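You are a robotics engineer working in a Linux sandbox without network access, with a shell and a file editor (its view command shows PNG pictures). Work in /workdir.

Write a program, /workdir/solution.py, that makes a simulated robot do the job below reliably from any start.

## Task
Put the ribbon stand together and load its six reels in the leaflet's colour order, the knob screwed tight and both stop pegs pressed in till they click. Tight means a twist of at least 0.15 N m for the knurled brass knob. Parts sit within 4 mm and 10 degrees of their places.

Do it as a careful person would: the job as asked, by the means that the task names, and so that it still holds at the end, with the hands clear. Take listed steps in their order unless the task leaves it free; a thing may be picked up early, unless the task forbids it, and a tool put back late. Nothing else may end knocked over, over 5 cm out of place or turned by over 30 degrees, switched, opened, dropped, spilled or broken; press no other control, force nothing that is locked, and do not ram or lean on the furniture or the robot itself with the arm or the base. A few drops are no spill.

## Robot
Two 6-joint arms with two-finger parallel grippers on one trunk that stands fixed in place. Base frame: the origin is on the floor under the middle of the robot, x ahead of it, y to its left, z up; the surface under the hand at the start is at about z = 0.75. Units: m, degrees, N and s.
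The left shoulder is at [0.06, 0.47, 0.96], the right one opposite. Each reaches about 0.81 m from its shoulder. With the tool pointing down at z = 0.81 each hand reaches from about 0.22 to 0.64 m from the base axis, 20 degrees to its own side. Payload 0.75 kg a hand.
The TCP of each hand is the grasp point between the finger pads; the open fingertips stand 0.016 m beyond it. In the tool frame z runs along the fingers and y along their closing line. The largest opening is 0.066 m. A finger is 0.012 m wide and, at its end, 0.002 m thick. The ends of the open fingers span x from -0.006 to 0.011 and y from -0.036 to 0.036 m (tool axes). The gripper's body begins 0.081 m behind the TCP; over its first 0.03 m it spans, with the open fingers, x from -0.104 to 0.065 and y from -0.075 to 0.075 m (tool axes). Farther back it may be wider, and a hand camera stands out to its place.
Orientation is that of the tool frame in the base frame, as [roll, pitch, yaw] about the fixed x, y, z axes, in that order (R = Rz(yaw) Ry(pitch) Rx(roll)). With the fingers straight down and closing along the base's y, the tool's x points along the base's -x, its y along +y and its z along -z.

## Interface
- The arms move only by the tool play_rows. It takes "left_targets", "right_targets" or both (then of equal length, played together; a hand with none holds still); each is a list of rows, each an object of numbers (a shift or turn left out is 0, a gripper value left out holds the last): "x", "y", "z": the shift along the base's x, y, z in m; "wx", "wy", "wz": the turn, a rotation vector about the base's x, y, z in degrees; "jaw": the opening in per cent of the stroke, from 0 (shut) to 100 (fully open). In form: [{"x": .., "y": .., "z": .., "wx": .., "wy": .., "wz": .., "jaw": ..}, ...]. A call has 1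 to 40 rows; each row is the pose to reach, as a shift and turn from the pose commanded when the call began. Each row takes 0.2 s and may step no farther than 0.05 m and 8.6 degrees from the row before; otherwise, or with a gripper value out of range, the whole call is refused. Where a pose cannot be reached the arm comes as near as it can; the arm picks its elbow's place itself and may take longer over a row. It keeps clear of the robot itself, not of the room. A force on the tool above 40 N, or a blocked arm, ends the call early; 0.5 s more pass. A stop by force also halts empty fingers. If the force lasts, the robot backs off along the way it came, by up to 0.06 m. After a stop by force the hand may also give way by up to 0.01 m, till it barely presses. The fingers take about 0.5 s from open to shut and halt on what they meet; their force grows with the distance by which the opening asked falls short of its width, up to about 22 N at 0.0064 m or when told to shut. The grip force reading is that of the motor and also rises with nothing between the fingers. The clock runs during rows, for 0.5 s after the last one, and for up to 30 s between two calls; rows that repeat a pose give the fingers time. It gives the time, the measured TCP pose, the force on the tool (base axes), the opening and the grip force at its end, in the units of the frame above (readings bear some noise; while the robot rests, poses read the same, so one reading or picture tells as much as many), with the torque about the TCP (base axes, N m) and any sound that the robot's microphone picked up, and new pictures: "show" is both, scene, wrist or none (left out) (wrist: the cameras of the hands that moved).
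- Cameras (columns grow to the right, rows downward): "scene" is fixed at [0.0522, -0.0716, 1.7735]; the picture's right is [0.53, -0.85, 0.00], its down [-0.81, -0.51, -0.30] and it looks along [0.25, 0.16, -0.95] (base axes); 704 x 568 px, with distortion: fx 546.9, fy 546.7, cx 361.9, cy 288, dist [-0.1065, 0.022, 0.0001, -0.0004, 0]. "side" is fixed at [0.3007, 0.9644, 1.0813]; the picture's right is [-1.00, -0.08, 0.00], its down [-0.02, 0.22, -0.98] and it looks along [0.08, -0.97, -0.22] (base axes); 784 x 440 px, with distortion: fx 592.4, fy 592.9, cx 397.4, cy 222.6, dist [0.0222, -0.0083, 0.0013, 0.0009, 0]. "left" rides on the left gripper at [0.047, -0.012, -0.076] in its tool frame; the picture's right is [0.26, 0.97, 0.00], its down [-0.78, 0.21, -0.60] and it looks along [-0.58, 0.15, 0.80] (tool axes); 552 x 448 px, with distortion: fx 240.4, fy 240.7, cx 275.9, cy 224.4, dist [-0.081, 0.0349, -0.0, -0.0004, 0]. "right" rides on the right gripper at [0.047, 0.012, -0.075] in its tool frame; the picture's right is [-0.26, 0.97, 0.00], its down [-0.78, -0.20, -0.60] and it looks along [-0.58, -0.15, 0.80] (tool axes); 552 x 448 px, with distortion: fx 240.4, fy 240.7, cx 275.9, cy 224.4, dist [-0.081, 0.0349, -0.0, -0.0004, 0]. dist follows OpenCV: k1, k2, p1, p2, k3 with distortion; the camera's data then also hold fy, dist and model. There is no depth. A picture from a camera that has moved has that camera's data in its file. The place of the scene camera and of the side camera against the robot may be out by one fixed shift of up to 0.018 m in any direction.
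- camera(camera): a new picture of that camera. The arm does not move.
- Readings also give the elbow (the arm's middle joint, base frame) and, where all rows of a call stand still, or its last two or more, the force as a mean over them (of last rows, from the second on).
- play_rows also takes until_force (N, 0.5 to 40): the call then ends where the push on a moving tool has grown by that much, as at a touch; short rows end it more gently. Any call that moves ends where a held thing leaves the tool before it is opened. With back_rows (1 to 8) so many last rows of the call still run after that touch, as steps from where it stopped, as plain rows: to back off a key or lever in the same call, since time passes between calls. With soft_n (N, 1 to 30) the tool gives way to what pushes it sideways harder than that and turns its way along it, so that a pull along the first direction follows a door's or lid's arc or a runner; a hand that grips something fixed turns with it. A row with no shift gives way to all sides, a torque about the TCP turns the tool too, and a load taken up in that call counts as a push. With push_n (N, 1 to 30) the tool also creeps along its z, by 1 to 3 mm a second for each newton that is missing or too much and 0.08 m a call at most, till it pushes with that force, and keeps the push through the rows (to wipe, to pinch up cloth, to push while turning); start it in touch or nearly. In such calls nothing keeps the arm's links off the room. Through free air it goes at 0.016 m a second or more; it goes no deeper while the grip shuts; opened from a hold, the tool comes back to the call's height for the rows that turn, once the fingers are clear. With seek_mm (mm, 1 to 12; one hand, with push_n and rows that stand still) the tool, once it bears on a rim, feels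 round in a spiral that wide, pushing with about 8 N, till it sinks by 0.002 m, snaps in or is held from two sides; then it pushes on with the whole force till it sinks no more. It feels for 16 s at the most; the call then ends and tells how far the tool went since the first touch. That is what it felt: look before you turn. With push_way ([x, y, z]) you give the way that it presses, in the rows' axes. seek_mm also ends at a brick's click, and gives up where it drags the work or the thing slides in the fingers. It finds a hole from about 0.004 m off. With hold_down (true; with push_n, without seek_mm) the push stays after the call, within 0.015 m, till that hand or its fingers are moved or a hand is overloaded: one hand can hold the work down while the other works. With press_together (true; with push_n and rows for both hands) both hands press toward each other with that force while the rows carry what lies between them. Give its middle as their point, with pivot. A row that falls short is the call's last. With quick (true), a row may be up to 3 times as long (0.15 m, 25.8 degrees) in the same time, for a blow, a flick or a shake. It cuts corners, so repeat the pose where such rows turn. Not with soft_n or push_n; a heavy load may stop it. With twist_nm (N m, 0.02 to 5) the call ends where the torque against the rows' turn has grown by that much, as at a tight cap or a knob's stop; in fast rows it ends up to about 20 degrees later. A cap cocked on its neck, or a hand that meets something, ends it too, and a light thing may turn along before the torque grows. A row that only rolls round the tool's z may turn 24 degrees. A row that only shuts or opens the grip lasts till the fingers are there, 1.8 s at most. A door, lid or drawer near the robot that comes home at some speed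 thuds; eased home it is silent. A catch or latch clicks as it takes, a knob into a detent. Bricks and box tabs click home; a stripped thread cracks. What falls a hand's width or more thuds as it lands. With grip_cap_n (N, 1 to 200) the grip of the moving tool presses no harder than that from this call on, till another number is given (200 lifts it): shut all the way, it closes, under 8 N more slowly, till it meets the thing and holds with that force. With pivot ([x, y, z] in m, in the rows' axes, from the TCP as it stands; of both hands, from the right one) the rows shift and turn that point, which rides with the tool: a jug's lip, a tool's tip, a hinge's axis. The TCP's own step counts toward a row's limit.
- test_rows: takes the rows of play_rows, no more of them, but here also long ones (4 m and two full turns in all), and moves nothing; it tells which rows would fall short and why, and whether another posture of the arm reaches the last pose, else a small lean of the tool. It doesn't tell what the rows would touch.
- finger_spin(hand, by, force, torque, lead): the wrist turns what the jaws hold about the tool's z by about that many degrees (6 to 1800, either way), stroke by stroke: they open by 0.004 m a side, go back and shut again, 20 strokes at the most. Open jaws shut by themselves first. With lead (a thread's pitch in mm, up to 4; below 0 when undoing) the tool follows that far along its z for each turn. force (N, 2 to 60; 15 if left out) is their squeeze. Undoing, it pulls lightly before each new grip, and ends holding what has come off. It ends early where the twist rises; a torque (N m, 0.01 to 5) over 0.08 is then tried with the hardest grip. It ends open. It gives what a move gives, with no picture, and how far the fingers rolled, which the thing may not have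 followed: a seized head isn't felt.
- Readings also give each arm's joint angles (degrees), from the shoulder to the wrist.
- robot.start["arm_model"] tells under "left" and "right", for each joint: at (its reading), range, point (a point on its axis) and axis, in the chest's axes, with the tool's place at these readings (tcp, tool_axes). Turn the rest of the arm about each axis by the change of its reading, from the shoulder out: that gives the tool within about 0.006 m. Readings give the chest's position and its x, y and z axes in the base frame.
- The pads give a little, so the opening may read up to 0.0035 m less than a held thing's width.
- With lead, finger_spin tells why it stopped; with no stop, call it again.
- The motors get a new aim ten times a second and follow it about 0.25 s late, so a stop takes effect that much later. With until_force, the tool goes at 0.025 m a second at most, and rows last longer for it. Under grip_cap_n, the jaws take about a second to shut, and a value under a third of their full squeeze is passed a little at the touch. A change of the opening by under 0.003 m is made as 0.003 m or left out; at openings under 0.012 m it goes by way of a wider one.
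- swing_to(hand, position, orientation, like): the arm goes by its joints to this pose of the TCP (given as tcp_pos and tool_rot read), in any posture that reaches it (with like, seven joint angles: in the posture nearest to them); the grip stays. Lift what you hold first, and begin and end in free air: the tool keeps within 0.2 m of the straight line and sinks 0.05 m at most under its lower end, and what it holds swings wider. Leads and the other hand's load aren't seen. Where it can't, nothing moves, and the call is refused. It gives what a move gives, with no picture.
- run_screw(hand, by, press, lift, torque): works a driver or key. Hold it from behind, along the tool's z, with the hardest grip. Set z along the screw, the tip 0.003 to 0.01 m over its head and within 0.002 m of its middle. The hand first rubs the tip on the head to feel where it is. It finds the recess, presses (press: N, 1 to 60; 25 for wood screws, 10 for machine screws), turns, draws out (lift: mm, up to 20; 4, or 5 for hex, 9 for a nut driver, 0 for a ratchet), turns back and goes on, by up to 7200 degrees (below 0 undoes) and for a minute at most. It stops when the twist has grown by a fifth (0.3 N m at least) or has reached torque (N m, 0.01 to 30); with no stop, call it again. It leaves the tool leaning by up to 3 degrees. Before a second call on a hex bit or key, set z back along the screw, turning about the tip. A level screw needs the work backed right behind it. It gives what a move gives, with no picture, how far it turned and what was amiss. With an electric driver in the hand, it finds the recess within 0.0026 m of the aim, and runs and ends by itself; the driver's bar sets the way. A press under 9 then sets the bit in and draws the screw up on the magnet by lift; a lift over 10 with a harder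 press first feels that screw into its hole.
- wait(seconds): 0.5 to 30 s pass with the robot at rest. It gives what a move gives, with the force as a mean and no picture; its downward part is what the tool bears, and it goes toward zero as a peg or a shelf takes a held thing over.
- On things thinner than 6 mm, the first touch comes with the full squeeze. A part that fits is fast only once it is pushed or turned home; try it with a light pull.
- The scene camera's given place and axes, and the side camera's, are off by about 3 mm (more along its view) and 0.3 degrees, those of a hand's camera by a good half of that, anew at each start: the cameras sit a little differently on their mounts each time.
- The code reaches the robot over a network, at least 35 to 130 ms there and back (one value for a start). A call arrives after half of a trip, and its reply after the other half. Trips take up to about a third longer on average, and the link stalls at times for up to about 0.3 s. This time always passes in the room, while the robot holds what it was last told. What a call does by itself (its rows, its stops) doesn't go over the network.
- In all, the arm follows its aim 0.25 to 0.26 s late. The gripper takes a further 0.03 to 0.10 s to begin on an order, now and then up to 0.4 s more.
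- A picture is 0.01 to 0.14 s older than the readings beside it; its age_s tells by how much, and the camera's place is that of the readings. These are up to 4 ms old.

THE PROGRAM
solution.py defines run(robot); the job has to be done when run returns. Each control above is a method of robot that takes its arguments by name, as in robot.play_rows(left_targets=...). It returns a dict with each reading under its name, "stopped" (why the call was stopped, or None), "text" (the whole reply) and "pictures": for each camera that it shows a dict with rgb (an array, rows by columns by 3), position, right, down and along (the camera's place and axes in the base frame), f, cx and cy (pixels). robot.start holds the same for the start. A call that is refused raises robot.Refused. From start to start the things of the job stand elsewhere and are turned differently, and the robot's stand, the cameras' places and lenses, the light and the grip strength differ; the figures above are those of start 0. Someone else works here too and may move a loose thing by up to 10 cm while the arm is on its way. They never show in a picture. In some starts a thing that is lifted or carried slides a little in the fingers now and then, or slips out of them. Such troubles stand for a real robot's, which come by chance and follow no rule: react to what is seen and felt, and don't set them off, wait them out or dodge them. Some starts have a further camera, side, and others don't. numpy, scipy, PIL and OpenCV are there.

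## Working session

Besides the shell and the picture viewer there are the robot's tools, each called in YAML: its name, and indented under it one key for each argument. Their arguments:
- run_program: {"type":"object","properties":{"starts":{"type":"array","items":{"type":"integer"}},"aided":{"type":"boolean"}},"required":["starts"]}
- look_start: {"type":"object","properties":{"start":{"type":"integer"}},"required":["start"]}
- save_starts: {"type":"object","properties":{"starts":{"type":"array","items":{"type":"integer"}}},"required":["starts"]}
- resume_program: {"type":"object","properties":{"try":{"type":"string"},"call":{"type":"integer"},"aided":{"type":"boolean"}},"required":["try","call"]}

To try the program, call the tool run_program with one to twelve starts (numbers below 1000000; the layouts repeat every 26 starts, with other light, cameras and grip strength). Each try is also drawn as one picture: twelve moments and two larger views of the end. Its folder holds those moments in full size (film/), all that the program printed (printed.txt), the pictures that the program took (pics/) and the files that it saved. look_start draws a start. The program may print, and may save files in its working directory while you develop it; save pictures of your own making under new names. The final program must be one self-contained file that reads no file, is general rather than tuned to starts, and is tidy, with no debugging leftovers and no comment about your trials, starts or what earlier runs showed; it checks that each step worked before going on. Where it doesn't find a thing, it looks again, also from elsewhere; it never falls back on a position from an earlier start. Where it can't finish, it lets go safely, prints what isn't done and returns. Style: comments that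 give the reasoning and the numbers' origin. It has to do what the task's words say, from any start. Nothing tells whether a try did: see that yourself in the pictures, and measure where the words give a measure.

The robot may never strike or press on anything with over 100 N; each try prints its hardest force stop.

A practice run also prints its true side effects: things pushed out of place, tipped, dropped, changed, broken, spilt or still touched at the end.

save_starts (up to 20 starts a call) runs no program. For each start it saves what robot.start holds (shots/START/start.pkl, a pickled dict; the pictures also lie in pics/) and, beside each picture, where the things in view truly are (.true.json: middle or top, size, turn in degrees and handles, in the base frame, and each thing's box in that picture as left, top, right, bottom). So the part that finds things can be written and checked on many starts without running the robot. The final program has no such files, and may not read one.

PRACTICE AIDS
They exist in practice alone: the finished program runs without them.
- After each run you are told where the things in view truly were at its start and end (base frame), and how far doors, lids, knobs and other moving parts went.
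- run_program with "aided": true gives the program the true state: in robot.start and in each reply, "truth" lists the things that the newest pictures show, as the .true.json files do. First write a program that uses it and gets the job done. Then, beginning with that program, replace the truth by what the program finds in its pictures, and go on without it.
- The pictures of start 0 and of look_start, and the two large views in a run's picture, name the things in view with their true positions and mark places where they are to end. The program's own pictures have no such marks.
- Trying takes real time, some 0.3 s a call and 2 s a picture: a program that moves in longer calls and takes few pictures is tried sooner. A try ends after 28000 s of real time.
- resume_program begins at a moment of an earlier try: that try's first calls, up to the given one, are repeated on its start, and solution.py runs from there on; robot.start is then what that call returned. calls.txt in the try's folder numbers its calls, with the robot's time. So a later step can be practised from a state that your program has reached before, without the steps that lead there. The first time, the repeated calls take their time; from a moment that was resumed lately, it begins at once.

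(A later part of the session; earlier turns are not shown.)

```bash
cd /workdir; cat exp/debug.py; sed -n 1,112p src/c_parts.py; ls runs | tail -32
```

```text
# ======================= development only: logging, overlays, resume =======================
import pickle, os, sys, time, traceback
np.set_printoptions(precision=1, suppress=True, linewidth=200)
class D:
    n = 0; t = 0.0; k = 0; truth = []; job = None; pics = {}; log = None; last = None
def log(*a):
    D.log.write(f"{D.n:4d} {D.t:6.1f} " + " ".join(str(x) for x in a) + "\n"); D.log.flush()
_print = print
def print(*a):
    _print(f"[{D.n}]", *a); log("!!!", *a)
def true_of(name):
    key = {"stand": "stand base", "knob": "knurled", "spare block": "peg block"}.get(name, name.replace(" reel", " ribbon reel"))
    return [t for t in D.truth if key in t["name"] and "yaw" in t]
def true_rel(name):
    s = true_of("stand"); out = []
    for t in true_of(name):
        if name == "stand" or not s: out.append(f"{t['centre']} y{t['yaw']:.0f} t{t['tilt']}")
        else:
            S = pose(rot_z(s[0]["yaw"]), (*s[0]["centre"][:2], TABLE)); out.append(f"{apply(inv(S), t['centre'])*1000} y{wrap(t['yaw']-s[0]['yaw']):.0f} t{t['tilt']}")
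    return " ".join(out)
_call = Cell.call
def call(self, control, **kw):
    try: r = _call(self, control, **kw)
    except Refusal as e:
        log("REFUSED", str(e)[:200]); raise
    D.n += 1; D.t = r.get("t", D.t); D.last = r if "left_ft_force" in r else D.last
    if r.get("pictures") and r.get("truth"): D.truth = r["truth"]
    extra = [l[:160] for l in r["text"].split("\n") if not l.startswith(("t:", "left_", "right_", "chest", "stops so far", "left joints", "right joints", "taken", "truth"))]
    if extra and control != "camera": log("  >>", control, extra)
    return r
Cell.call = call
_pic_init = Picture.__init__
def pic_init(self, data):
    _pic_init(self, data); self.no = D.n; self.raw = {k: v for k, v in data.items() if k != "rgb"}
Picture.__init__ = pic_init
_fit_thing = fit_thing
def fit_thing(picture, thing, guesses, spread, reach, others, axes=np.eye(3), tries=3):
    fit = _fit_thing(picture, thing, guesses, spread, reach, others, axes, tries)
    who = sys._getframe(1).f_code.co_name
    if who not in ("search", "landmarks", "survey") or (who == "survey" and fit.share < 0.6):
        G = guesses[0]
        log(f"    fit {who} {thing.name} pic {picture.no} share {fit.share:.2f} n {fit.amount:.0f} off", (fit.pose - G)[:3, 3] * 1000, rotvec(fit.pose[:3, :3] @ G[:3, :3].T))
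        pickle.dump((picture.no, who, thing.name, D.job.cell.parts.index(thing), picture.raw, picture.place, np.packbits(picture.hidden), list(guesses), spread, reach, axes, fit.pose,
                     [(D.job.cell.parts.index(o) if o in D.job.cell.parts else -1, o.pose, o.rides(thing) * (1 + o.firm)) for o in others], thing.pose), D.fits)
        D.fits.flush()
        if picture.no not in D.pics:
            D.pics[picture.no] = 1; cv2.imwrite(f"ov/{picture.no:04d}.png", picture.rgb.astype(np.uint8)[:, :, ::-1])
    return fit
def wrap_method(cls, name, before=None, after=None):
    old = getattr(cls, name)
    def new(self, *a, **k):
        if before: before(self, *a, **k)
        n = D.n; r = old(self, *a, **k)
        if after: after(self, r, D.n - n, *a, **k)
        return r
    setattr(cls, name, new)
def desc(g):
    T = g.site @ inv(g.hold.part); return f"{g.arm.hand} tilt {angle_between(T[:3,2],-UP):.0f} cost {g.cost:.1f} at {g.site[:3,3]*1000} final {g.hold.final}"
def rel(cell, part): 
    r = inv(cell.stand.pose) @ part.pose; return f"{r[:3,3]*1000} z{r[:3,2]*57.3} x{r[:3,0]*57.3}"
def force(a): return np.array(D.last.get(a.hand + "_ft_force", [0, 0, 0]))
wrap_method(Arm, "settle", after=lambda s, r, n, T, tip=GRIP, *a, **k: log("  settle", r, n, (apply(s.pose, tip) - apply(T, tip)) * 1000, f"{gap(s.pose,T)[1]:.1f}", "q", s.q))
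wrap_method(Arm, "roll", after=lambda s, r, n, *a, **k: log("  roll", f"q6 {s.q[5]:.0f} lag {s.aim[5]-s.q[5]:.1f} tq", s.torque[2], "F", force(s), "w", s.width, s.pose[:3, 3] * 1000))
wrap_method(Arm, "travel", after=lambda s, r, n, goal, *a, **k: log("  travel", s.hand, n, "miss", (s.pose - s.tool(goal))[:3, 3] * 1000, "q", s.q))
wrap_method(Arm, "set_jaw", after=lambda s, r, n, *a, **k: log("  jaw", a, s.width))
def played(s, r, n, *a, **k):
    if k.get("push_way"):
        p = D.job.cell.held(s); log("  push", k["push_n"], s.pose[:3, 3] * 1000, "F", force(s), "tip", apply(inv(D.job.cell.bar.pose) @ p.pose, PEG_TIP) * 1000 - (0, 0, 6) if p else "")
    if k.get("twist_nm"): log("  wind", k.get("push_n"), f"q6 {s.q[5]:.0f} tq", s.torque[2], "F", force(s), "w", s.width, apply(s.pose, KNOB_HOLD[:3, 3]) * 1000, f"h {D.job.cell.knob.local[2,3]*1000:.1f}")
wrap_method(Arm, "play", after=played)
def regripped(s, r, n, a):
    t = true_of("stand"); log("  regrip", f"stand {s.cell.stand.pose[:3,3]*1000} {s.cell.stand.yaw():.1f}", "knob in tool", (inv(a.pose) @ s.cell.knob.pose)[:3, 3] * 1000, "TRUE", true_rel("knob"), true_rel("stand"))
wrap_method(Job, "regrip", after=regripped)
wrap_method(Handler, "pick", before=lambda s, p, g: log("PICK", p.name, desc(g)),
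            after=lambda s, r, n, p, g: log("  held", p.name, g.arm.width, (p.local - g.hold.part)[:3, 3] * 1000, rotvec(p.local[:3, :3] @ g.hold.part[:3, :3].T)))
wrap_method(Handler, "slide_stand", before=lambda s, g, site: log("SLIDE", desc(g), "via", site[6, :2, 3] * 1000, "to", site[-1, :3, 3] * 1000, f"{bearing(site[-1,:3,0]):.0f} from {s.cell.stand.yaw():.0f}"),
            after=lambda s, r, n, g, site: log("  slid", s.cell.stand.pose[:3, 3] * 1000, f"{s.cell.stand.yaw():.0f}"))
wrap_method(Handler, "put_down", before=lambda s, a, site: log("PUT", s.cell.held(a).name, site[:3, 3] * 1000, f"{bearing(site[:3,0]):.0f}"))
wrap_method(Job, "advance", after=lambda s, r, n, a, T, slack: log("  advance lag", (a.pose - T)[:3, 3] * 1000, "F", force(a)))
def sighted(s, r, n, a, *x):
    p = s.cell.held(a)
    if p: log("  sight", p.name, rel(s.cell, p), "TRUE", true_rel(p.name))
wrap_method(Job, "sight", after=lambda s, r, n, a, *x: sys._getframe(2).f_code.co_name != "sight_end" and sighted(s, r, n, a))
wrap_method(Job, "sight_end", after=sighted)
wrap_method(Job, "seen_on_stand", after=lambda s, r, n, pic, p, *a: log("  on stand", p.name, r[:3, 3] * 1000, f"yaw {bearing(r[:3,0]):.1f}", "TRUE", true_rel(p.name)))
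def tip_at(s, tip): return (apply(inv(s.cell.bar.pose) @ s.pose, tip) * 1000 - (0, 0, 6))
def true_peg(s):
    if not (D.truth and D.peg_truth): return ""
    D.truth = s.cell.robot.camera(camera=s.hand)["truth"]; D.n += 1
    return "TRUE " + true_rel("stop peg") + " bar " + true_rel("cross bar")
D.peg_truth = False
wrap_method(Arm, "feel", after=lambda s, r, n, T, tip, d: log("  felt", r, tip_at(s, tip), "F", force(s), true_peg(s)))
wrap_method(Arm, "press", after=lambda s, r, n, tip, f: log("  pressed", f, tip_at(s, tip), "F", force(s), f"w {s.width*1000:.1f}", s.cell.clicks))
wrap_method(Job, "press_home", after=lambda s, r, n, a, *x: log("  home", r, true_peg(a)))
def surveyed(c, r, n, *a):
    bad = []
    for p in c.parts:
        ts = true_of(p.name)
        if p.carrier is None and not p.known: bad.append(p.name + " unknown")
        elif p.carrier is None and ts:
            d = min(norm((p.pose[:3, 3] - t["centre"])[:2]) for t in ts)
            if d > 0.012: bad.append(f"{p.name} off {d*1000:.0f}")
    log("survey", bad)
wrap_method(Cell, "survey", after=surveyed)
wrap_method(Cell, "find", after=lambda c, r, n, pic, p: log("    find", p.name, r, p.pose[:3, 3] * 1000 if r else "", p.kind.rests.index(p.rest), "pic", pic.no))
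wrap_method(Cell, "calibrate", after=lambda c, r, n: log("calibrated", [a.offset for a in c.arms], [(a.mount - a.given_mount)[:3, 3] * 1000 for a in c.arms], c.order))
def dump(job, steps):
    c = job.cell; who = lambda t: None if t.carrier is None else t.carrier.hand if isinstance(t.carrier, Arm) else c.parts.index(t.carrier)
    pickle.dump(dict(arms=[{k: getattr(a, k) for k in ("offset", "table", "bias", "aim", "given_mount", "mount", "way_out", "q", "width")} for a in c.arms],
                     parts=[(t.local, who(t), t.kind.rests.index(t.rest), t.missing, t.firm) for t in c.parts], leaflet=c.leaflet.local,
                     cell={k: getattr(c, k) for k in ("order", "scene_error")}, maps=(c.bare.astype(np.float16), c.clutter.astype(np.float16)), left=len(steps)), open(f"ov/state_{D.n:04d}.pkl", "wb"))
def restore(job, st):
    c = job.cell
    for a, d in zip(c.arms, st["arms"]): a.__dict__.update(d)
    for t, (local, who, rest, missing, *firm) in zip(c.parts, st["parts"]):
        t.local, t.rest, t.missing, t.firm = local, t.kind.rests[rest], missing, any(firm)
        t.carrier = None if who is None else c.arms[list(SIDE).index(who)] if isinstance(who, str) else c.parts[who]
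    c.leaflet.local = st["leaflet"]; c.__dict__.update(st["cell"]); c.bare, c.clutter = (m.astype(float) for m in st["maps"])
wrap_method(Job, "do", before=lambda s, steps: (log("=== STEP", steps[0].name, f"cpu {time.process_time():.0f}"), dump(s, steps)))
_job_init = Job.__init__
def job_init(self, cell):
    _job_init(self, cell); D.job = self
Job.__init__ = job_init
_run = run
def run(robot):
    os.makedirs("ov", exist_ok=True); D.log = open("log.txt", "w"); D.fits = open("ov/fits.pkl", "wb"); D.truth = robot.start.get("truth", [])
    try:
        if robot.start.get("t", 1) == 0: return _run(robot)
        st = pickle.load(open("/workdir/v/state.pkl", "rb")); D.n = st["call"] + 3
        robot.start = robot.wait(seconds=0.5); robot.start["pictures"] = {h: robot.camera(camera=h)["pictures"][h] for h in SIDE}
        job = Job(Cell(robot)); restore(job, st); steps = job.steps()[-st["left"]:]
        for _ in range(st.get("count", 99)):
            if steps: job.attempt(steps[0].name, partial(job.do, steps), st.get("tries", 7)); steps.pop(0)
    except Exception:
        log(traceback.format_exc()); _print(traceback.format_exc()[-600:])
    finally:
        if robot.start.get("truth"):
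            D.truth = robot.camera(camera="scene")["truth"]
            with suppress(Exception):
                b = true_of("cross bar")[0]; B = pose(rot_z(true_of("stand")[0]["yaw"]), b["centre"]); B = pose(rot_z(b["yaw"] + 180 * (abs(wrap(b["yaw"] - bearing(B[:3, 0]))) > 90)), b["centre"])
                log("END", [round(apply(inv(B), true_of(c + " reel")[0]["centre"])[0] * 1000, 1) for c in D.job.cell.order], [apply(inv(B), p["centre"]) * 1000 for p in true_of("stop peg")], true_rel("knob"), true_rel("cross bar"))
        _print(f"calls {D.n} t {D.t:.0f} cpu {time.process_time():.0f}")
# ---------------------------------------------------------------------------
# The kit's parts and the robot's fingers, as measured in close pictures.
# ---------------------------------------------------------------------------
TABLE = 0.75
PLATE_TOP = 0.023   # the plate stands on 3 mm feet
SEAT = 0.115        # top of the post, above the table
STUD_TOP = 0.141
HUB_HEIGHT = 0.016
BAR_AXIS = SEAT + HUB_HEIGHT / 2
BAR_END, PEG_HOLE, ROD_RADIUS = 0.113, 0.104, 0.006
REEL_PLACES = (0.028, 0.0545, 0.081)    # from the bar's middle, to scale off the leaflet's view from above
REEL_RADIUS, REEL_WIDTH, BORE_RADIUS = 0.027, 0.024, 0.0065
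KNOB_RADIUS, KNOB_HEIGHT = 0.0113, 0.017
PEG_RADIUS, PEG_HEAD, PEG_PIN = 0.0065, 0.0157, 0.0104
PEG_TIP = vec(0, 0, -PEG_HEAD / 2 - PEG_PIN)


def stand_shape():
    """Origin under the post on the table, x along the plate, the label toward -y."""
    shape = Shape()
    shape.box((-0.0996, -0.0495, 0.0035), (0.0996, 0.0495, PLATE_TOP), "walnut")
    shape.box((-0.0119, -0.0169, PLATE_TOP), (0.0119, 0.0169, SEAT), "walnut")
    shape.box((-0.0119, -0.0169, SEAT), (0.0119, -0.011, SEAT + 0.006), "walnut")
    shape.box((-0.0119, 0.011, SEAT), (0.0119, 0.0169, SEAT + 0.006), "walnut")
    shape.patch((0, -0.035, PLATE_TOP), (0.0405, 0, 0), (0, 0.0072, 0), UP, -LIGHTER)
    shape.patch((0, -0.0495, 0.013), (0.0405, 0, 0), (0, 0, 0.007), vec(0, -1, 0), -LIGHTER)
    return shape.rod(2, (0, 0, SEAT), STUD_TOP - SEAT, 0.0028, "steel", rims=(1,))


def bar_shape():
    """Origin in the middle of the hub, x along the bar, z along its holes."""
    shape = Shape().box((-0.013, -0.010, -HUB_HEIGHT / 2), (0.013, 0.010, HUB_HEIGHT / 2), "beech")
    for end in (-1, 1):
        # Each arm ends in a 3 mm chamfer; a thinner stub stands for it.
        shape.rod(0, (0.013 if end > 0 else -0.110, 0, 0), 0.097, ROD_RADIUS, "beech", rims=())
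        shape.rod(0, (0.110 if end > 0 else -BAR_END, 0, 0), 0.003, 0.0037, "beech", rims=(int(end > 0),), sides=False)
        shape.ring((end * PEG_HOLE, 0, ROD_RADIUS - 0.0001), 2, 1, 0.0018, LIGHTER)
    shape.ring((0, 0, HUB_HEIGHT / 2), 2, 1, 0.0032, LIGHTER)
    return shape


def reel_shape():
    """Origin in the middle, z along the bore. Each white flange bears a ring in the ribbon's colour."""
    shape = Shape().rod(2, (0, 0, -REEL_WIDTH / 2), REEL_WIDTH, REEL_RADIUS, "card", rims=(), sides=False)
    rings = ((REEL_RADIUS, ANY_STEP), (0.02275, LIGHTER), (0.013, -LIGHTER), (BORE_RADIUS, LIGHTER))
    for face, (radius, step) in product((-1, 1), rings):
        shape.ring((0, 0, face * REEL_WIDTH / 2), 2, face, radius, step)
    return shape


def knob_shape():
    """Origin in the middle, the closed end toward +z."""
    return Shape(0.0012).rod(2, (0, 0, -KNOB_HEIGHT / 2), KNOB_HEIGHT, KNOB_RADIUS, "brass", rounded=0.0003)


def peg_shape():
    """Origin in the middle of the head, the pin toward -z."""
    shape = Shape(0.001).rod(2, (0, 0, -PEG_HEAD / 2), PEG_HEAD, PEG_RADIUS, "walnut", rounded=0.0003)
    return shape.rod(2, PEG_TIP, PEG_PIN, 0.00185, "steel", rims=(0,), rounded=0.0002)


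def block_shape():
    """The kit's spare block with two holes, which stays where it is. Origin in the middle."""
    shape = Shape().box((-0.04, -0.015, -0.008), (0.04, 0.015, 0.008), "beech")
    for end in (-1, 1):
        shape.ring((end * 0.025, 0, 0.008), 2, 1, 0.0018, LIGHTER)
    return shape


# One finger as two convex pieces: x, distance outward of half the opening, z (tool axes).
# The inner faces toe in by 5 degrees, so the grip lies near the tips, 4 mm off the tool's z axis.
FINGER_BLADE = np.array([(-0.0004, 0, 0.016), (0.0094, 0, 0.016), (-0.0004, 0.002, 0.016), (0.0094, 0.002, 0.016),
                         (-0.024, 0.006, -0.053), (0.0215, 0.005, -0.036), (-0.024, 0.024, -0.053),
                         (0.0215, 0.021, -0.036), (0.0165, 0.012, -0.015)])
FINGER_ROOT = np.array([(x, y, z) for y in (0.006, 0.024) for x, z in (
    (0.021, -0.036), (0.029, -0.044), (0.032, -0.054), (0.029, -0.062), (-0.020, -0.080), (-0.024, -0.053))])


def on_finger(points, sign, width):
    return np.asarray(points) * (1, sign, 1) + (0, sign * width / 2, 0)


def finger_outline(width):
    """The fingers' straight edges that a hand camera sees dark against the table."""
    shape = Shape(0.001)
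    for sign in (-1, 1):
        back, front, heel, outer, shin = on_finger(
            [(-0.0004, 0, 0.016), (0.0094, 0, 0.016), (-0.0164, 0.0041, -0.030),
             (0.0088, 0.0018, 0.0135), (0.0165, 0.0114, -0.015)], sign, width)
        face = vec(0.5, -0.4 * sign, -0.7)
        shape.line(back + 0.05 * (heel - back), heel, face, vec(-1, -sign, 0), LIGHTER)
        shape.line(back + 0.1 * (front - back), back + 0.9 * (front - back), face, UP, LIGHTER)
        shape.line(outer + (0.0012, 0, 0), shin, face, vec(1, 0, 0), LIGHTER)
    return shape


def finger_mask(picture, mount, width):
    """The pixels that the fingers cover, with 3 px to spare."""
    mask = np.zeros(picture.hidden.shape, np.uint8)
    for sign in (-1, 1):
        for piece in (FINGER_BLADE, FINGER_ROOT):
            corners = apply(inv(mount), on_finger(piece, sign, width))
            share = np.linspace(0, 1, 5)[:, None, None, None]
            points = (share * corners[:, None] + (1 - share) * corners[None]).reshape(-1, 3)
            hull = cv2.convexHull(np.rint(picture.project(points[points[:, 2] > 0.004])).astype(np.int32))
            cv2.fillConvexPoly(mask, hull, 1)
    return cv2.dilate(mask, cv2.getStructuringElement(cv2.MORPH_ELLIPSE, (7, 7))) > 0


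# ---------------------------------------------------------------------------
# How each kind of part lies on the table, and how it may be taken from there.
# ---------------------------------------------------------------------------
030_start13
030_start24
031_start0
031_start10
031_start13
031_start24
032_start0
032_start10
032_start13
032_start24
033_start24
034_start0
034_start10
034_start13
034_start24
035_start26
035_start28
035_start31
035_start34
035_start35
035_start36
035_start39
035_start41
036_start24
037_start24
038_start10
038_start13
038_start15
038_start2
038_start5
038_start7
039_start15
```

```bash
cd /workdir; for r in runs/03[458]_*; do echo "== $r"; awk '/=== STEP cross bar/{f=1} /=== STEP knob/{exit} f' $r/log.txt | grep -E "held cross|sight cross|advance|!!!" | sed -E 's/^ *([0-9]+) +[0-9.]+ +/\1 /' | cut -c1-130 | head -8; done
```

```text
== runs/034_start0
63 held cross bar 0.0196 [ 0.8 -0.  -0.4] [-0.3 -0.3 -0. ]
65 sight cross bar [  1.6  -0.2 178. ] z[-0.4  0.2 57.3] x[-57.3   0.   -0.4] TRUE [  1.  -0. 177.] y-180 t0
67 sight cross bar [ -0.8 -21.6 159.5] z[-0.2 -0.  57.3] x[-57.3   0.2  -0.2] TRUE [ -1.7 -21.  158. ] y-180 t0
69 sight cross bar [ -0.3  22.3 160.1] z[-0.1 -0.  57.3] x[-57.3  -0.2  -0.1] TRUE [ -0.2  23.  159. ] y-180 t0
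75 advance lag [-0.1  1.  -0.8] F [ 1.8 -2.5  4. ]
76 advance lag [0.1 1.  3.1] F [ 1.3 -1.8 10.5]
77 sight cross bar [  0.9  -0.1 124.5] z[-0.2  0.3 57.3] x[-57.3  -0.1  -0.2] TRUE [  0.   0. 123.] y-180 t1
== runs/034_start10
44 held cross bar 0.0194 [-0.3  0.2  0.6] [-0.3  0.7  0.2]
48 sight cross bar [ -0.4   0.5 179.6] z[-0.5 -0.6 57.3] x[-57.3   0.3  -0.5] TRUE [ -2.    0.9 178. ] y-180 t1
50 sight cross bar [ -0.  -21.5 160.7] z[-0.2 -0.3 57.3] x[-57.3   0.2  -0.2] TRUE [ -1.9 -21.1 158. ] y-180 t1
52 sight cross bar [ -0.4  22.7 159.3] z[-0.2 -0.2 57.3] x[-57.3   0.2  -0.2] TRUE [ -1.2  23.  158. ] y-180 t1
58 advance lag [-0.   0.8 -2.2] F [ 3.  -0.9  3.9]
59 advance lag [0.5 1.  3.8] F [ 6.6  0.1 17.1]
60 sight cross bar [  0.8   0.6 124.4] z[ 0.4 -0.  57.3] x[-57.3  -0.1   0.4] TRUE [  0.   0. 123.] y-180 t0
== runs/034_start13
44 held cross bar 0.0192 [ 0.8  0.1 -0.4] [-0.3 -0.2  0.1]
46 sight cross bar [ -1.5   4.2 178.9] z[ 0.5  0.5 57.3] x[57.3 -0.5 -0.5] TRUE [ -0.6   4.  176. ] y179 t1
48 sight cross bar [  1.   23.1 159.5] z[-0.   0.3 57.3] x[57.3  0.5  0. ] TRUE [  0.9  22.3 158. ] y-180 t0
50 sight cross bar [ -2.3 -23.3 163. ] z[ 0.3 -0.3 57.3] x[57.3 -0.8 -0.3] TRUE [ -1.8 -23.5 160. ] y179 t0
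56 advance lag [-0.5  1.  -2.2] F [ 1.  -1.2  3.5]
57 advance lag [-0.3 -0.2  3.7] F [ 4.7 -3.5 15.1]
58 sight cross bar [ -0.   -0.9 126. ] z[ 0.  -1.8 57.3] x[57.3  0.1 -0. ] TRUE [  0.1  -1.  123. ] y-180 t0
== runs/034_start24
45 held cross bar 0.0192 [-0.3 -0.1 -0.7] [-0.1 -0.1 -0.1]
47 sight cross bar [  0.9   1.4 176.1] z[-0.5  0.  57.3] x[-57.3   0.2  -0.5] TRUE [ -0.2   1.  174. ] y-180 t0
49 sight cross bar [ -0.9 -20.9 160.6] z[ 0.2 -0.3 57.3] x[-57.3   0.4   0.2] TRUE [ -1.8 -20.5 158. ] y179 t1
51 sight cross bar [  0.8  22.7 159.8] z[-0.3 -0.1 57.3] x[-57.3  -0.1  -0.3] TRUE [  0.5  22.4 159. ] y-180 t0
55 advance lag [-0.4  0.1 -0.9] F [ 1.1 -1.6  2.9]
56 advance lag [0.6 0.5 3.8] F [ 1.3 -0.8 11.2]
57 sight cross bar [  0.4  -0.1 124.7] z[ 0.1  0.5 57.3] x[-57.3  -0.    0.1] TRUE [  0.   0. 123.] y-180 t0
== runs/035_start26
67 held cross bar 0.0195 [0.3 0.2 0.3] [ 0.2 -0.3  0. ]
69 sight cross bar [  1.3   0.2 178.4] z[-0.5 -0.3 57.3] x[-57.3  -0.2  -0.5] TRUE [  1.  -0. 177.] y-180 t1
71 sight cross bar [ -1.1 -22.1 159.7] z[ 0.4 -0.3 57.3] x[-57.3  -0.1   0.4] TRUE [ -0.8 -22.  159. ] y-180 t1
73 sight cross bar [  0.4  21.2 162.6] z[-0.2  0.3 57.3] x[-57.3  -0.4  -0.2] TRUE [  0.7  21.  161. ] y-179 t1
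81 advance lag [-0.4 -0.4 -1.4] F [ 2.5 -1.6  3.3]
82 advance lag [-0.1 -0.4  3.2] F [ 3.6 -3.4 15.1]
83 sight cross bar [ -0.6   0.2 124.2] z[-0.1  1.1 57.3] x[-57.3   0.1  -0.1] TRUE [ -1.   0. 123.] y-180 t0
== runs/035_start28
44 held cross bar 0.0195 [ 0.2  0.1 -0.9] [-0.1 -0.9  0. ]
119 held cross bar 0.0195 [-0.5  0.2  0. ] [-0.6 -0.2 -0.2]
122 sight cross bar [ -0.5  -0.4 181.2] z[-0.   0.5 57.3] x[57.3  0.1  0. ] TRUE [  0.   0. 179.] y1 t1
124 sight cross bar [  0.3  22.  157.6] z[-0.2  0.3 57.3] x[57.3  0.1  0.2] TRUE [ -0.2  22.  157. ] y0 t0
126 sight cross bar [ -2.4 -20.7 162.5] z[ 0.1 -0.1 57.3] x[57.3 -0.4 -0.1] TRUE [ -1.7 -20.  160. ] y0 t1
130 advance lag [-0.8  0.9 -1.3] F [ 0.2 -2.2  4. ]
131 advance lag [ 0.6 -0.4  3.2] F [-2.5  0.7 10.7]
132 sight cross bar [ -0.1   0.4 125.4] z[-0.3  0.8 57.3] x[57.3 -0.1  0.3] TRUE [  0.   1. 123.] y0 t1
== runs/035_start31
46 held cross bar 0.0195 [ 1.6  0.1 -1.9] [12.5  1.1  1. ]
68 held cross bar 0.0195 [0.6 0.3 0.5] [ 0.3 -0.8 -0.1]
70 sight cross bar [ -0.5   1.9 180.8] z[ 0.3 -0.3 57.3] x[57.3  0.5 -0.3] TRUE [  0.3   2.  177. ] y-180 t0
72 sight cross bar [  1.   21.5 156.9] z[ 0.1  0.4 57.3] x[57.3  0.1 -0.1] TRUE [  1.1  22.1 156. ] y179 t1
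74 sight cross bar [ -2.2 -22.5 164.7] z[ 0.4 -0.7 57.3] x[57.3 -0.  -0.4] TRUE [ -0.9 -21.1 161. ] y179 t0
78 advance lag [ 0.1  0.3 -0.9] F [ 1.2 -1.8  4.8]
79 advance lag [0.2 0.5 4.4] F [-0.5  2.8 13.7]
80 sight cross bar [ -0.3   0.5 125.9] z[ 0.4 -0.2 57.3] x[57.3  0.2 -0.4] TRUE [  0.1   1.  123. ] y-180 t0
== runs/035_start34
45 held cross bar 0.0194 [ 0.1  0.1 -3.1] [13.5 -0.2 -0.1]
70 held cross bar 0.0194 [ 0.8 -0.1 -1.7] [ 0.7 -0.2 -0.2]
72 sight cross bar [ -1.1  -1.  178. ] z[ 0.8 -0.6 57.3] x[57.3  0.6 -0.8] TRUE [  1.  -1. 174.] y-180 t1
74 sight cross bar [  0.1  22.7 159.4] z[-0.   0.4 57.3] x[57.3  0.1  0. ] TRUE [  1.6  22.  158. ] y-180 t0
76 sight cross bar [ -2.1 -24.2 162.6] z[ 0.5  0.3 57.3] x[57.3 -0.4 -0.5] TRUE [  0.4 -23.  158. ] y-180 t1
82 !!! cross bar: the cross bar does not go on
90 sight cross bar [ -1.8  -0.  180. ] z[ 1.2  0.4 57.3] x[57.3 -1.  -1.2] TRUE [  1.   0. 174.] y-180 t5
92 sight cross bar [  2.2  22.5 157.5] z[ 4.1  0.3 57.2] x[57.1  1.1 -4.1] TRUE [  3.6  22.1 156. ] y-179 t4
== runs/035_start35
45 !!! cross bar: the left arm was stopped: stopped in row 9 (left hand): the arm was blocked; the commanded pose is now the measu
71 !!! cross bar: the left arm was stopped: stopped in row 4 (left hand): the force on the tool passed its limit at 40 N (the read
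97 !!! cross bar: the left arm was stopped: stopped in row 4 (left hand): the arm was blocked (hand on something outside); the com
122 !!! cross bar: the left arm was stopped: stopped in row 4 (left hand): the force on the tool passed its limit at 40 N (the rea
148 !!! cross bar: the left arm was stopped: stopped in row 4 (left hand): the force on the tool passed its limit at 40 N (the rea
174 !!! cross bar: the left arm was stopped: stopped in row 4 (left hand): the force on the tool passed its limit at 40 N (the rea
200 !!! cross bar: the left arm was stopped: stopped in row 9 (left hand): the arm was blocked; the commanded pose is now the meas
200 !!! gave up at: cross bar
== runs/035_start36
65 held cross bar 0.0194 [ 0.1  0.1 -0.2] [ 0.5 -1.1 -0.1]
67 sight cross bar [ -0.4   0.8 178.9] z[-0.5 -0.  57.3] x[-57.3  -0.5  -0.5] TRUE [ -1.1   0.9 178. ] y1 t1
69 sight cross bar [  2.  -19.9 158.3] z[-0.3 -0.  57.3] x[-57.3  -0.1  -0.3] TRUE [  2.  -19.9 158. ] y0 t1
71 sight cross bar [ -0.8  22.  161.1] z[-0.2 -0.7 57.3] x[-57.3   0.   -0.2] TRUE [ -1.2  22.  160. ] y0 t1
75 advance lag [-0.9  0.5 -3.8] F [-6.4  4.1  0.3]
76 advance lag [-0.1  0.4  2.7] F [ 7.3 -5.1 15.2]
77 sight cross bar [  0.7   0.4 124.5] z[ 0.3  0.7 57.3] x[-57.3  -0.1   0.3] TRUE [  0.9   1.1 123. ] y0 t0
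== runs/035_start39
72 held cross bar 0.0193 [ 0.5  0.  -0.1] [ 0.1 -0.4 -0.1]
74 sight cross bar [ -0.5   2.7 177.6] z[ 0.5  0.1 57.3] x[57.3 -0.8 -0.5] TRUE [  0.6   3.1 175. ] y179 t0
76 sight cross bar [  2.   22.7 158.5] z[-0.2 -0.5 57.3] x[57.3 -0.1  0.2] TRUE [  1.8  23.5 158. ] y-180 t0
78 sight cross bar [ -0.6 -22.9 163.8] z[-0.3  0.2 57.3] x[57.3 -0.5  0.3] TRUE [ -0.  -21.2 161. ] y-180 t1
88 advance lag [-0.8  0.6 -3.9] F [-2.6  4.2  1.1]
89 advance lag [-0.  -0.1  9. ] F [ 2.  -2.2 19. ]
90 sight cross bar [ -0.3  -0.7 131.5] z[ 0.1  1.  57.3] x[57.3 -0.4 -0.1] TRUE [  1.    0.1 128. ] y179 t2
90 !!! cross bar: the cross bar does not reach its seat
== runs/035_start41
95 held cross bar 0.0194 [-0.1 -0.3 -0.1] [ 0.4 -0.3 -0. ]
97 sight cross bar [  0.5  -0.2 178.7] z[-0.   0.4 57.3] x[-57.3  -0.1  -0. ] TRUE [  0.   0. 176.] y0 t1
99 sight cross bar [  3.5 -24.  161.2] z[-0.4 -0.6 57.3] x[-57.3  -0.4  -0.4] TRUE [  2.1 -21.9 157. ] y0 t1
101 sight cross bar [ -1.6  23.5 157.5] z[ 0.2  0.5 57.3] x[-57.3   0.    0.2] TRUE [ -1.4  24.  156. ] y0 t1
107 advance lag [ 0.2 -0.1 -2.8] F [ 1.7 -0.5  3.8]
108 advance lag [-0.3  0.1  3.9] F [ 2.5 -0.1 14.4]
109 sight cross bar [  0.6   0.2 125.9] z[-0.7 -0.2 57.3] x[-57.3  -0.3  -0.7] TRUE [  0.   0. 123.] y0 t1
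== runs/038_start10
44 held cross bar 0.0194 [-0.1  0.3  0.2] [-0.4  0.4  0.3]
48 sight cross bar [ -0.4   0.5 180.9] z[-0.3 -0.3 57.3] x[-57.3   0.3  -0.3] TRUE [ -3.    0.8 179. ] y-180 t0
50 sight cross bar [  0.2 -21.9 160.5] z[ 0.  -0.1 57.3] x[-57.3   0.2   0. ] TRUE [ -0.9 -21.1 158. ] y-180 t1
52 sight cross bar [ -0.6  22.7 158.7] z[-0.   0.1 57.3] x[-57.3  -0.1  -0. ] TRUE [ -1.2  23.  157. ] y-180 t1
56 advance lag [-0.7  0.5 -4. ] F [-0.1  1.2  3.7]
57 advance lag [0.4 1.1 3.4] F [ 5.  -0.4 16.4]
58 sight cross bar [  0.7   0.6 124.3] z[ 0.4  0.  57.3] x[-57.3   0.    0.4] TRUE [  0.   0. 123.] y-180 t0
== runs/038_start13
42 held cross bar 0.0192 [0.5 0.1 0.1] [ 0.1 -0.4  0.2]
44 sight cross bar [ -0.4   4.2 179.2] z[ 0.4  0.4 57.3] x[57.3 -0.7 -0.4] TRUE [ -0.6   4.  176. ] y179 t0
46 sight cross bar [  0.4  22.3 159.3] z[-0.5  0.4 57.3] x[57.3  0.4  0.5] TRUE [  0.   21.2 158. ] y-180 t0
48 sight cross bar [ -2.3 -22.7 164. ] z[ 0.2 -0.2 57.3] x[57.3 -0.2 -0.2] TRUE [ -1.9 -22.5 160. ] y-180 t0
54 advance lag [-0.6  0.9 -4. ] F [ 1.3 -0.5  3.1]
55 advance lag [-0.3  0.5  4.3] F [ 4.5 -1.8 16.9]
56 sight cross bar [ -0.3  -0.6 126. ] z[ 0.  -1.6 57.3] x[57.3  0.  -0. ] TRUE [  0.1  -1.  123. ] y-180 t0
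== runs/038_start15
43 held cross bar 0.0194 [ 0.9  0.  -0.1] [ 0.  -0.2 -0. ]
88 held cross bar 0.0194 [ 0.2  0.1 -0.5] [ 0.1 -0.3 -0.1]
91 sight cross bar [  1.5  -0.9 175.1] z[ 0.9 -0.6 57.3] x[57.3  0.4 -0.9] TRUE [  2.3   4.4 178. ] y0 t1
93 !!! cross bar: the stand is not where it was
101 sight cross bar [  0.7  -0.2 172.4] z[ 0.4 -0.3 57.3] x[57.3  0.1 -0.4] TRUE [  1.3   4.3 175. ] y0 t0
103 sight cross bar [  0.3  20.1 162.9] z[-0.3  0.6 57.3] x[57.3  0.   0.3] TRUE [  1.9  26.6 163. ] y-1 t0
105 !!! cross bar: the stand is not where it was
113 sight cross bar [  2.1  -0.  173.4] z[ 0.   0.8 57.3] x[57.3  0.  -0. ] TRUE [  2.9   7.5 177. ] y0 t1
== runs/038_start2
44 held cross bar 0.0193 [-0.1  0.2 -0.6] [-0.4 -0.9  0.1]
69 !!! cross bar: the left arm was stopped: stopped in row 11 (left hand): the arm was blocked; the commanded pose is now the meas
120 held cross bar 0.0193 [ 0.6  0.1 -0.6] [-0.3 -0.4 -0.1]
123 sight cross bar [  0.3   0.6 181.5] z[ 0.1 -0.4 57.3] x[57.3  0.2 -0.1] TRUE [  0.3   1.  180. ] y0 t1
125 sight cross bar [  1.2  21.7 159.8] z[ 0.1 -0.  57.3] x[57.3  0.4 -0.1] TRUE [  1.   21.6 160. ] y0 t1
127 sight cross bar [ -1.7 -22.5 161.6] z[ 0.1 -0.3 57.3] x[57.3 -0.1 -0.1] TRUE [ -1.  -21.6 159. ] y0 t1
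135 advance lag [ 0.1  0.5 -0.7] F [ 0.7 -0.9  3.2]
136 advance lag [0.2 0.5 3.1] F [ 4.1 -6.  15.4]
== runs/038_start5
42 held cross bar 0.0194 [ 0.4 -0.  -3.7] [10.8  0.2 -0.2]
64 held cross bar 0.0194 [ 0.6  0.1 -0.1] [ 0.2 -0.6  0.2]
66 sight cross bar [  2.3   2.3 178.4] z[ 0.2  0.4 57.3] x[57.3  0.3 -0.2] TRUE [  3.4   2.6 175. ] y-180 t0
68 sight cross bar [  1.6  22.7 157.9] z[ 0.1  0.1 57.3] x[57.3  0.3 -0.1] TRUE [  1.2  23.1 157. ] y-180 t0
70 sight cross bar [ -1.5 -23.3 163.9] z[ 0.3 -0.3 57.3] x[57.3 -0.  -0.3] TRUE [ -1.1 -22.1 160. ] y-180 t0
74 advance lag [-0.7  0.5 -0.8] F [ 1.6 -1.9  4.1]
75 advance lag [0.3 0.3 4.4] F [ 2.6 -2.8 14.5]
76 sight cross bar [ -0.3   0.5 125.7] z[ 0.1 -1.1 57.3] x[57.3  0.2 -0.1] TRUE [  0.1   1.  123. ] y-180 t0
== runs/038_start7
69 held cross bar 0.0195 [-0.   0.1 -0.3] [ 0.4 -0.3 -0.1]
71 sight cross bar [ -0.6   2.4 178.2] z[ 0.7  0.2 57.3] x[57.3  0.6 -0.7] TRUE [  0.7   1.9 175. ] y-180 t1
73 sight cross bar [  1.4  21.  157.8] z[ 0.2  0.1 57.3] x[57.3  0.2 -0.2] TRUE [  1.8  20.5 157. ] y-180 t0
75 sight cross bar [ -1.7 -23.3 164. ] z[ 0.4 -0.6 57.3] x[57.3 -0.3 -0.4] TRUE [ -0.2 -22.1 160. ] y-180 t1
81 advance lag [ 0.2  0.4 -2.4] F [ 1.9 -3.1  3.9]
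82 advance lag [ 0.4 -0.1  4.6] F [ 1.6 -1.4 16.6]
83 sight cross bar [ -0.5   0.2 125.7] z[ 0.1  0.3 57.3] x[57.3  0.2 -0.1] TRUE [  1.3   0.6 123. ] y-180 t0
```

```bash
cd /workdir; awk '/=== STEP knob/{f=1} /=== STEP first/{exit} f' runs/038_start13/log.txt | grep -E "wind|roll|regrip|!!!|>>|sight knob|advance" | sed -E 's/^ *([0-9]+) +[0-9.]+ +/\1 /' | cut -c1-175 | head -90; ls runs/038_start13
```

```text
70 !!! knob: the knob is not where it was
83 !!! knob: the knob is not where it was
127 sight knob [ -1.5   0.6 178.4] z[ 0.2  0.4 57.3] x[41.1 39.9 -0.4] TRUE [ -1.   -0.1 178. ] y-77 t1
129 sight knob [-17.1  14.9 160. ] z[-0.1  0.  57.3] x[40.1 40.9  0. ] TRUE [-17.1  13.8 160. ] y-76 t1
131 sight knob [ 16.1 -17.5 161.2] z[-0.  -0.1 57.3] x[40.4 40.7  0.1] TRUE [ 15.7 -18.  161. ] y-77 t1
137 advance lag [-0.2  0.2  4.6] F [ 5.3 -5.4 16.2]
138 sight knob [ -0.3  -3.2 150.4] z[ 0.1  0.  57.3] x[40.7 40.3 -0.1] TRUE [  0.3  -2.  149. ] y-77 t1
138 !!! knob: the knob does not go onto the stud
146 sight knob [ -0.4   1.8 178.1] z[ 0.3  0.2 57.3] x[40.5 40.6 -0.3] TRUE [ -0.4   3.  177. ] y-77 t1
148 sight knob [-15.6  17.1 159.1] z[-0.8 -0.5 57.3] x[40.1 40.9  0.9] TRUE [-15.5  17.  158. ] y-77 t1
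150 sight knob [ 14.7 -15.8 160.7] z[-0.1 -0.4 57.3] x[40.4 40.6  0.4] TRUE [ 14.4 -16.2 160. ] y-77 t1
158 advance lag [-0.6  0.4  1.3] F [ 4.4 -4.5 14.1]
159 sight knob [ -0.6  -0.6 147. ] z[-0.5 -0.5 57.3] x[40.9 40.1  0.7] TRUE [  0.   0. 145.] y-77 t0
160 wind 5 q6 -161 tq 0.02 F [ 2.1 -3.1  7.7] w 0.022 [448.9 126.  895.6] h 13.1
162 sight knob [ -0.1   0.7 146.5] z[-2.1 -0.2 57.3] x[-11.6 -56.1  -0.6] TRUE [  0.   0. 145.] y135 t0
164 sight knob [  0.2  -0.5 146.5] z[-1.6  0.3 57.3] x[-11.4 -56.1  -0. ] TRUE [  0.   0. 148.] y136 t0
169 roll q6 164 lag 0.5 tq 0.02 F [ 1.3 -1.3 -4.3] w 0.042 [444.  128.8 910.4]
173 regrip stand [446.3 125.9 750.7] -97.2 knob in tool [ 3.8  0.8 15. ] TRUE [  0.   0. 145.] y135 t0 [0.447, 0.119, 0.82] y-98 t0
174 wind 5 q6 4 tq 0.03 F [-1.5  2.6 13.2] w 0.022 [449.4 125.1 895.6] h 145.0
175 wind 5 q6 -156 tq 0.05 F [ 4.6 -4.6  7.3] w 0.022 [449.5 125.3 894.7] h 145.0
180 roll q6 165 lag 0.4 tq 0.0 F [-0.6  1.8 -2.5] w 0.042 [445.2 126.3 909.1]
184 regrip stand [447.8 125.2 750. ] -98.4 knob in tool [ 4.9  1.1 13.5] TRUE [  0.   0. 144.] y175 t0 [0.449, 0.119, 0.82] y-99 t0
185 wind 5 q6 4 tq 0.02 F [-7.9  9.2 10.9] w 0.0214 [450.2 125.3 892.8] h 144.1
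186 wind 5 q6 -157 tq 0.05 F [ 4.5 -4.5  9.3] w 0.0214 [449.  125.6 891.2] h 144.1
191 roll q6 164 lag 0.6 tq -0.02 F [-1.1  0.9 -1.6] w 0.0424 [445.1 126.5 906. ]
195 regrip stand [447.8 126.  750.1] -98.3 knob in tool [ 4.5 -0.  14.2] TRUE [  0.   0. 143.] y-142 t0 [0.449, 0.119, 0.82] y-99 t0
196 wind 5 q6 3 tq 0.02 F [-10.    9.2   8.3] w 0.0214 [449.2 125.4 892.2] h 143.2
197 wind 5 q6 -158 tq 0.05 F [ 2.3 -2.2  8.2] w 0.0214 [447.8 125.5 891.3] h 143.2
202 roll q6 164 lag 0.6 tq 0.0 F [ 6.9 -6.4  1. ] w 0.0424 [444.4 126.8 905.4]
206 regrip stand [448.7 124.1 754. ] -99.4 knob in tool [ 4.2 -0.3 13.8] TRUE [  0.  -0. 142.] y-111 t0 [0.448, 0.119, 0.82] y-100 t0
207 wind 5 q6 4 tq 0.03 F [-12.3  13.    7.4] w 0.0216 [450.8 125.4 895.8] h 142.3
208 wind 5 q6 -157 tq 0.01 F [ 4.6 -4.3  9. ] w 0.0216 [449.6 124.8 893.5] h 142.3
213 roll q6 165 lag 0.5 tq -0.01 F [ 0.2 -0.9 -0.1] w 0.0416 [445.  126.5 906.2]
217 regrip stand [446.6 125.6 749.9] -99.1 knob in tool [ 5.1  0.5 13.4] TRUE [  0.  -0. 141.] y-80 t0 [0.448, 0.119, 0.82] y-100 t0
218 wind 5 q6 4 tq 0.0 F [-10.8  10.    6.5] w 0.0216 [449.1 123.9 889.8] h 141.4
219 wind 5 q6 -157 tq 0.02 F [ 6.1 -6.4  9. ] w 0.0214 [447.3 124.5 888.1] h 141.4
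224 roll q6 164 lag 0.8 tq 0.02 F [ 0.3  0.  -1.3] w 0.0424 [442.8 126.  900.9]
228 regrip stand [447.  124.3 750.1] -105.4 knob in tool [ 3.8  0.8 14.1] TRUE [  0.   0. 141.] y-44 t0 [0.448, 0.118, 0.82] y-106 t0
229 wind 5 q6 3 tq 0.01 F [-5.1  5.7  8.7] w 0.0218 [450.6 123.2 889.8] h 140.5
230 wind 5 q6 -158 tq 0.04 F [ 0.9 -1.5  5.6] w 0.0216 [450.5 123.3 888.6] h 140.5
235 roll q6 164 lag 0.6 tq 0.01 F [-1.5  1.9 -1.3] w 0.0416 [447.2 124.3 903.2]
239 regrip stand [448.9 123.3 749.8] -107.2 knob in tool [ 4.8  1.6 13.9] TRUE [  0.  -0. 140.] y-10 t0 [0.45, 0.117, 0.82] y-108 t0
240 >> play_rows ['stopped in row 12 (left hand): the torque grew by the amount asked; the commanded pose is now the measured one']
241 wind 5 q6 92 tq 0.03 F [-3.2  2.4 -0.1] w 0.0216 [451.4 124.6 888.3] h 139.6
244 roll q6 164 lag 0.7 tq 0.01 F [ 3.3 -1.9 -0.8] w 0.0416 [453.7 128.3 899.5]
251 regrip stand [450.6 123.2 750.5] -107.0 knob in tool [ 4.3  0.5 14. ] TRUE [  0.   0. 139.] y-85 t0 [0.451, 0.117, 0.82] y-108 t0
252 >> play_rows ['stopped in row 3 (left hand): the torque grew by the amount asked; the commanded pose is now the measured one']
253 wind 5 q6 159 tq 0.02 F [-2.2  2.  -1.8] w 0.0216 [450.9 123.6 890.4] h 139.5
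254 roll q6 140 lag -1.3 tq 0.22 F [ 6.1 -4.9  4.6] w 0.022 [450.1 126.2 903.5]
257 roll q6 165 lag 0.4 tq -0.02 F [ 6.4 -5.4  0.3] w 0.042 [450.3 126.  903. ]
261 regrip stand [450.9 123.4 750.5] -107.0 knob in tool [ 4.4  0.3 13.8] TRUE [  0.   0. 139.] y-90 t0 [0.451, 0.117, 0.82] y-108 t0
262 >> play_rows ['stopped in row 5 (left hand): the torque grew by the amount asked; the commanded pose is now the measured one']
263 wind 5 q6 150 tq 0.03 F [ 1.4 -2.   0.6] w 0.0216 [455.3 122.  890.2] h 139.5
264 roll q6 131 lag -0.6 tq 0.13 F [ 6.2 -5.3  3.7] w 0.0218 [454.4 123.9 903. ]
268 !!! knob: the cross bar can't be made out on the stand
274 roll q6 164 lag 0.5 tq -0.01 F [-3.   3.1 -0.1] w 0.0418 [455.8 121.4 947.1]
282 regrip stand [454.5 122.4 750.4] -109.6 knob in tool [ 3.8  0.3 13.3] TRUE [  0.   0. 139.] y-92 t0 [0.455, 0.116, 0.82] y-110 t0
283 >> play_rows ['stopped in row 2 (left hand): the torque grew by the amount asked; the commanded pose is now the measured one']
284 wind 5 q6 162 tq 0.11 F [-2.7  2.3 -0.2] w 0.0216 [454.8 122.6 889.9] h 139.5
287 roll q6 165 lag 0.3 tq -0.03 F [ 5.5 -4.   0.7] w 0.0416 [452.9 125.8 903.7]
291 regrip stand [454.6 122.4 750.6] -109.5 knob in tool [ 3.7  0.2 13.6] TRUE [ -0.   0. 139.] y-85 t0 [0.454, 0.116, 0.82] y-110 t0
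292 >> play_rows ['stopped in row 3 (left hand): the torque grew by the amount asked; the commanded pose is now the measured one']
293 wind 5 q6 157 tq 0.02 F [-3.1  1.8  0.1] w 0.0216 [454.9 122.1 890. ] h 139.5
294 roll q6 138 lag -1.2 tq 0.19 F [ 6.2 -4.9  5.1] w 0.022 [454.3 124.8 903.1]
297 roll q6 164 lag 0.6 tq 0.03 F [ 4.3 -3.7  0. ] w 0.042 [454.4 125.  903.4]
301 regrip stand [453.1 123.2 750.2] -109.6 knob in tool [ 3.6  1.  14.1] TRUE [ -0.   0. 139.] y-91 t0 [0.454, 0.116, 0.82] y-110 t0
302 >> play_rows ['stopped in row 5 (left hand): the torque grew by the amount asked; the commanded pose is now the measured one']
303 wind 5 q6 151 tq 0.02 F [-2.2  2.7 -4. ] w 0.0216 [455.1 121.6 889.5] h 139.5
304 roll q6 132 lag -0.8 tq 0.15 F [ 5.7 -5.5  6.5] w 0.0218 [454.6 123.9 902.1]
calls.txt
film
film.png
log.txt
ov
pics
printed.txt
solution.py
```

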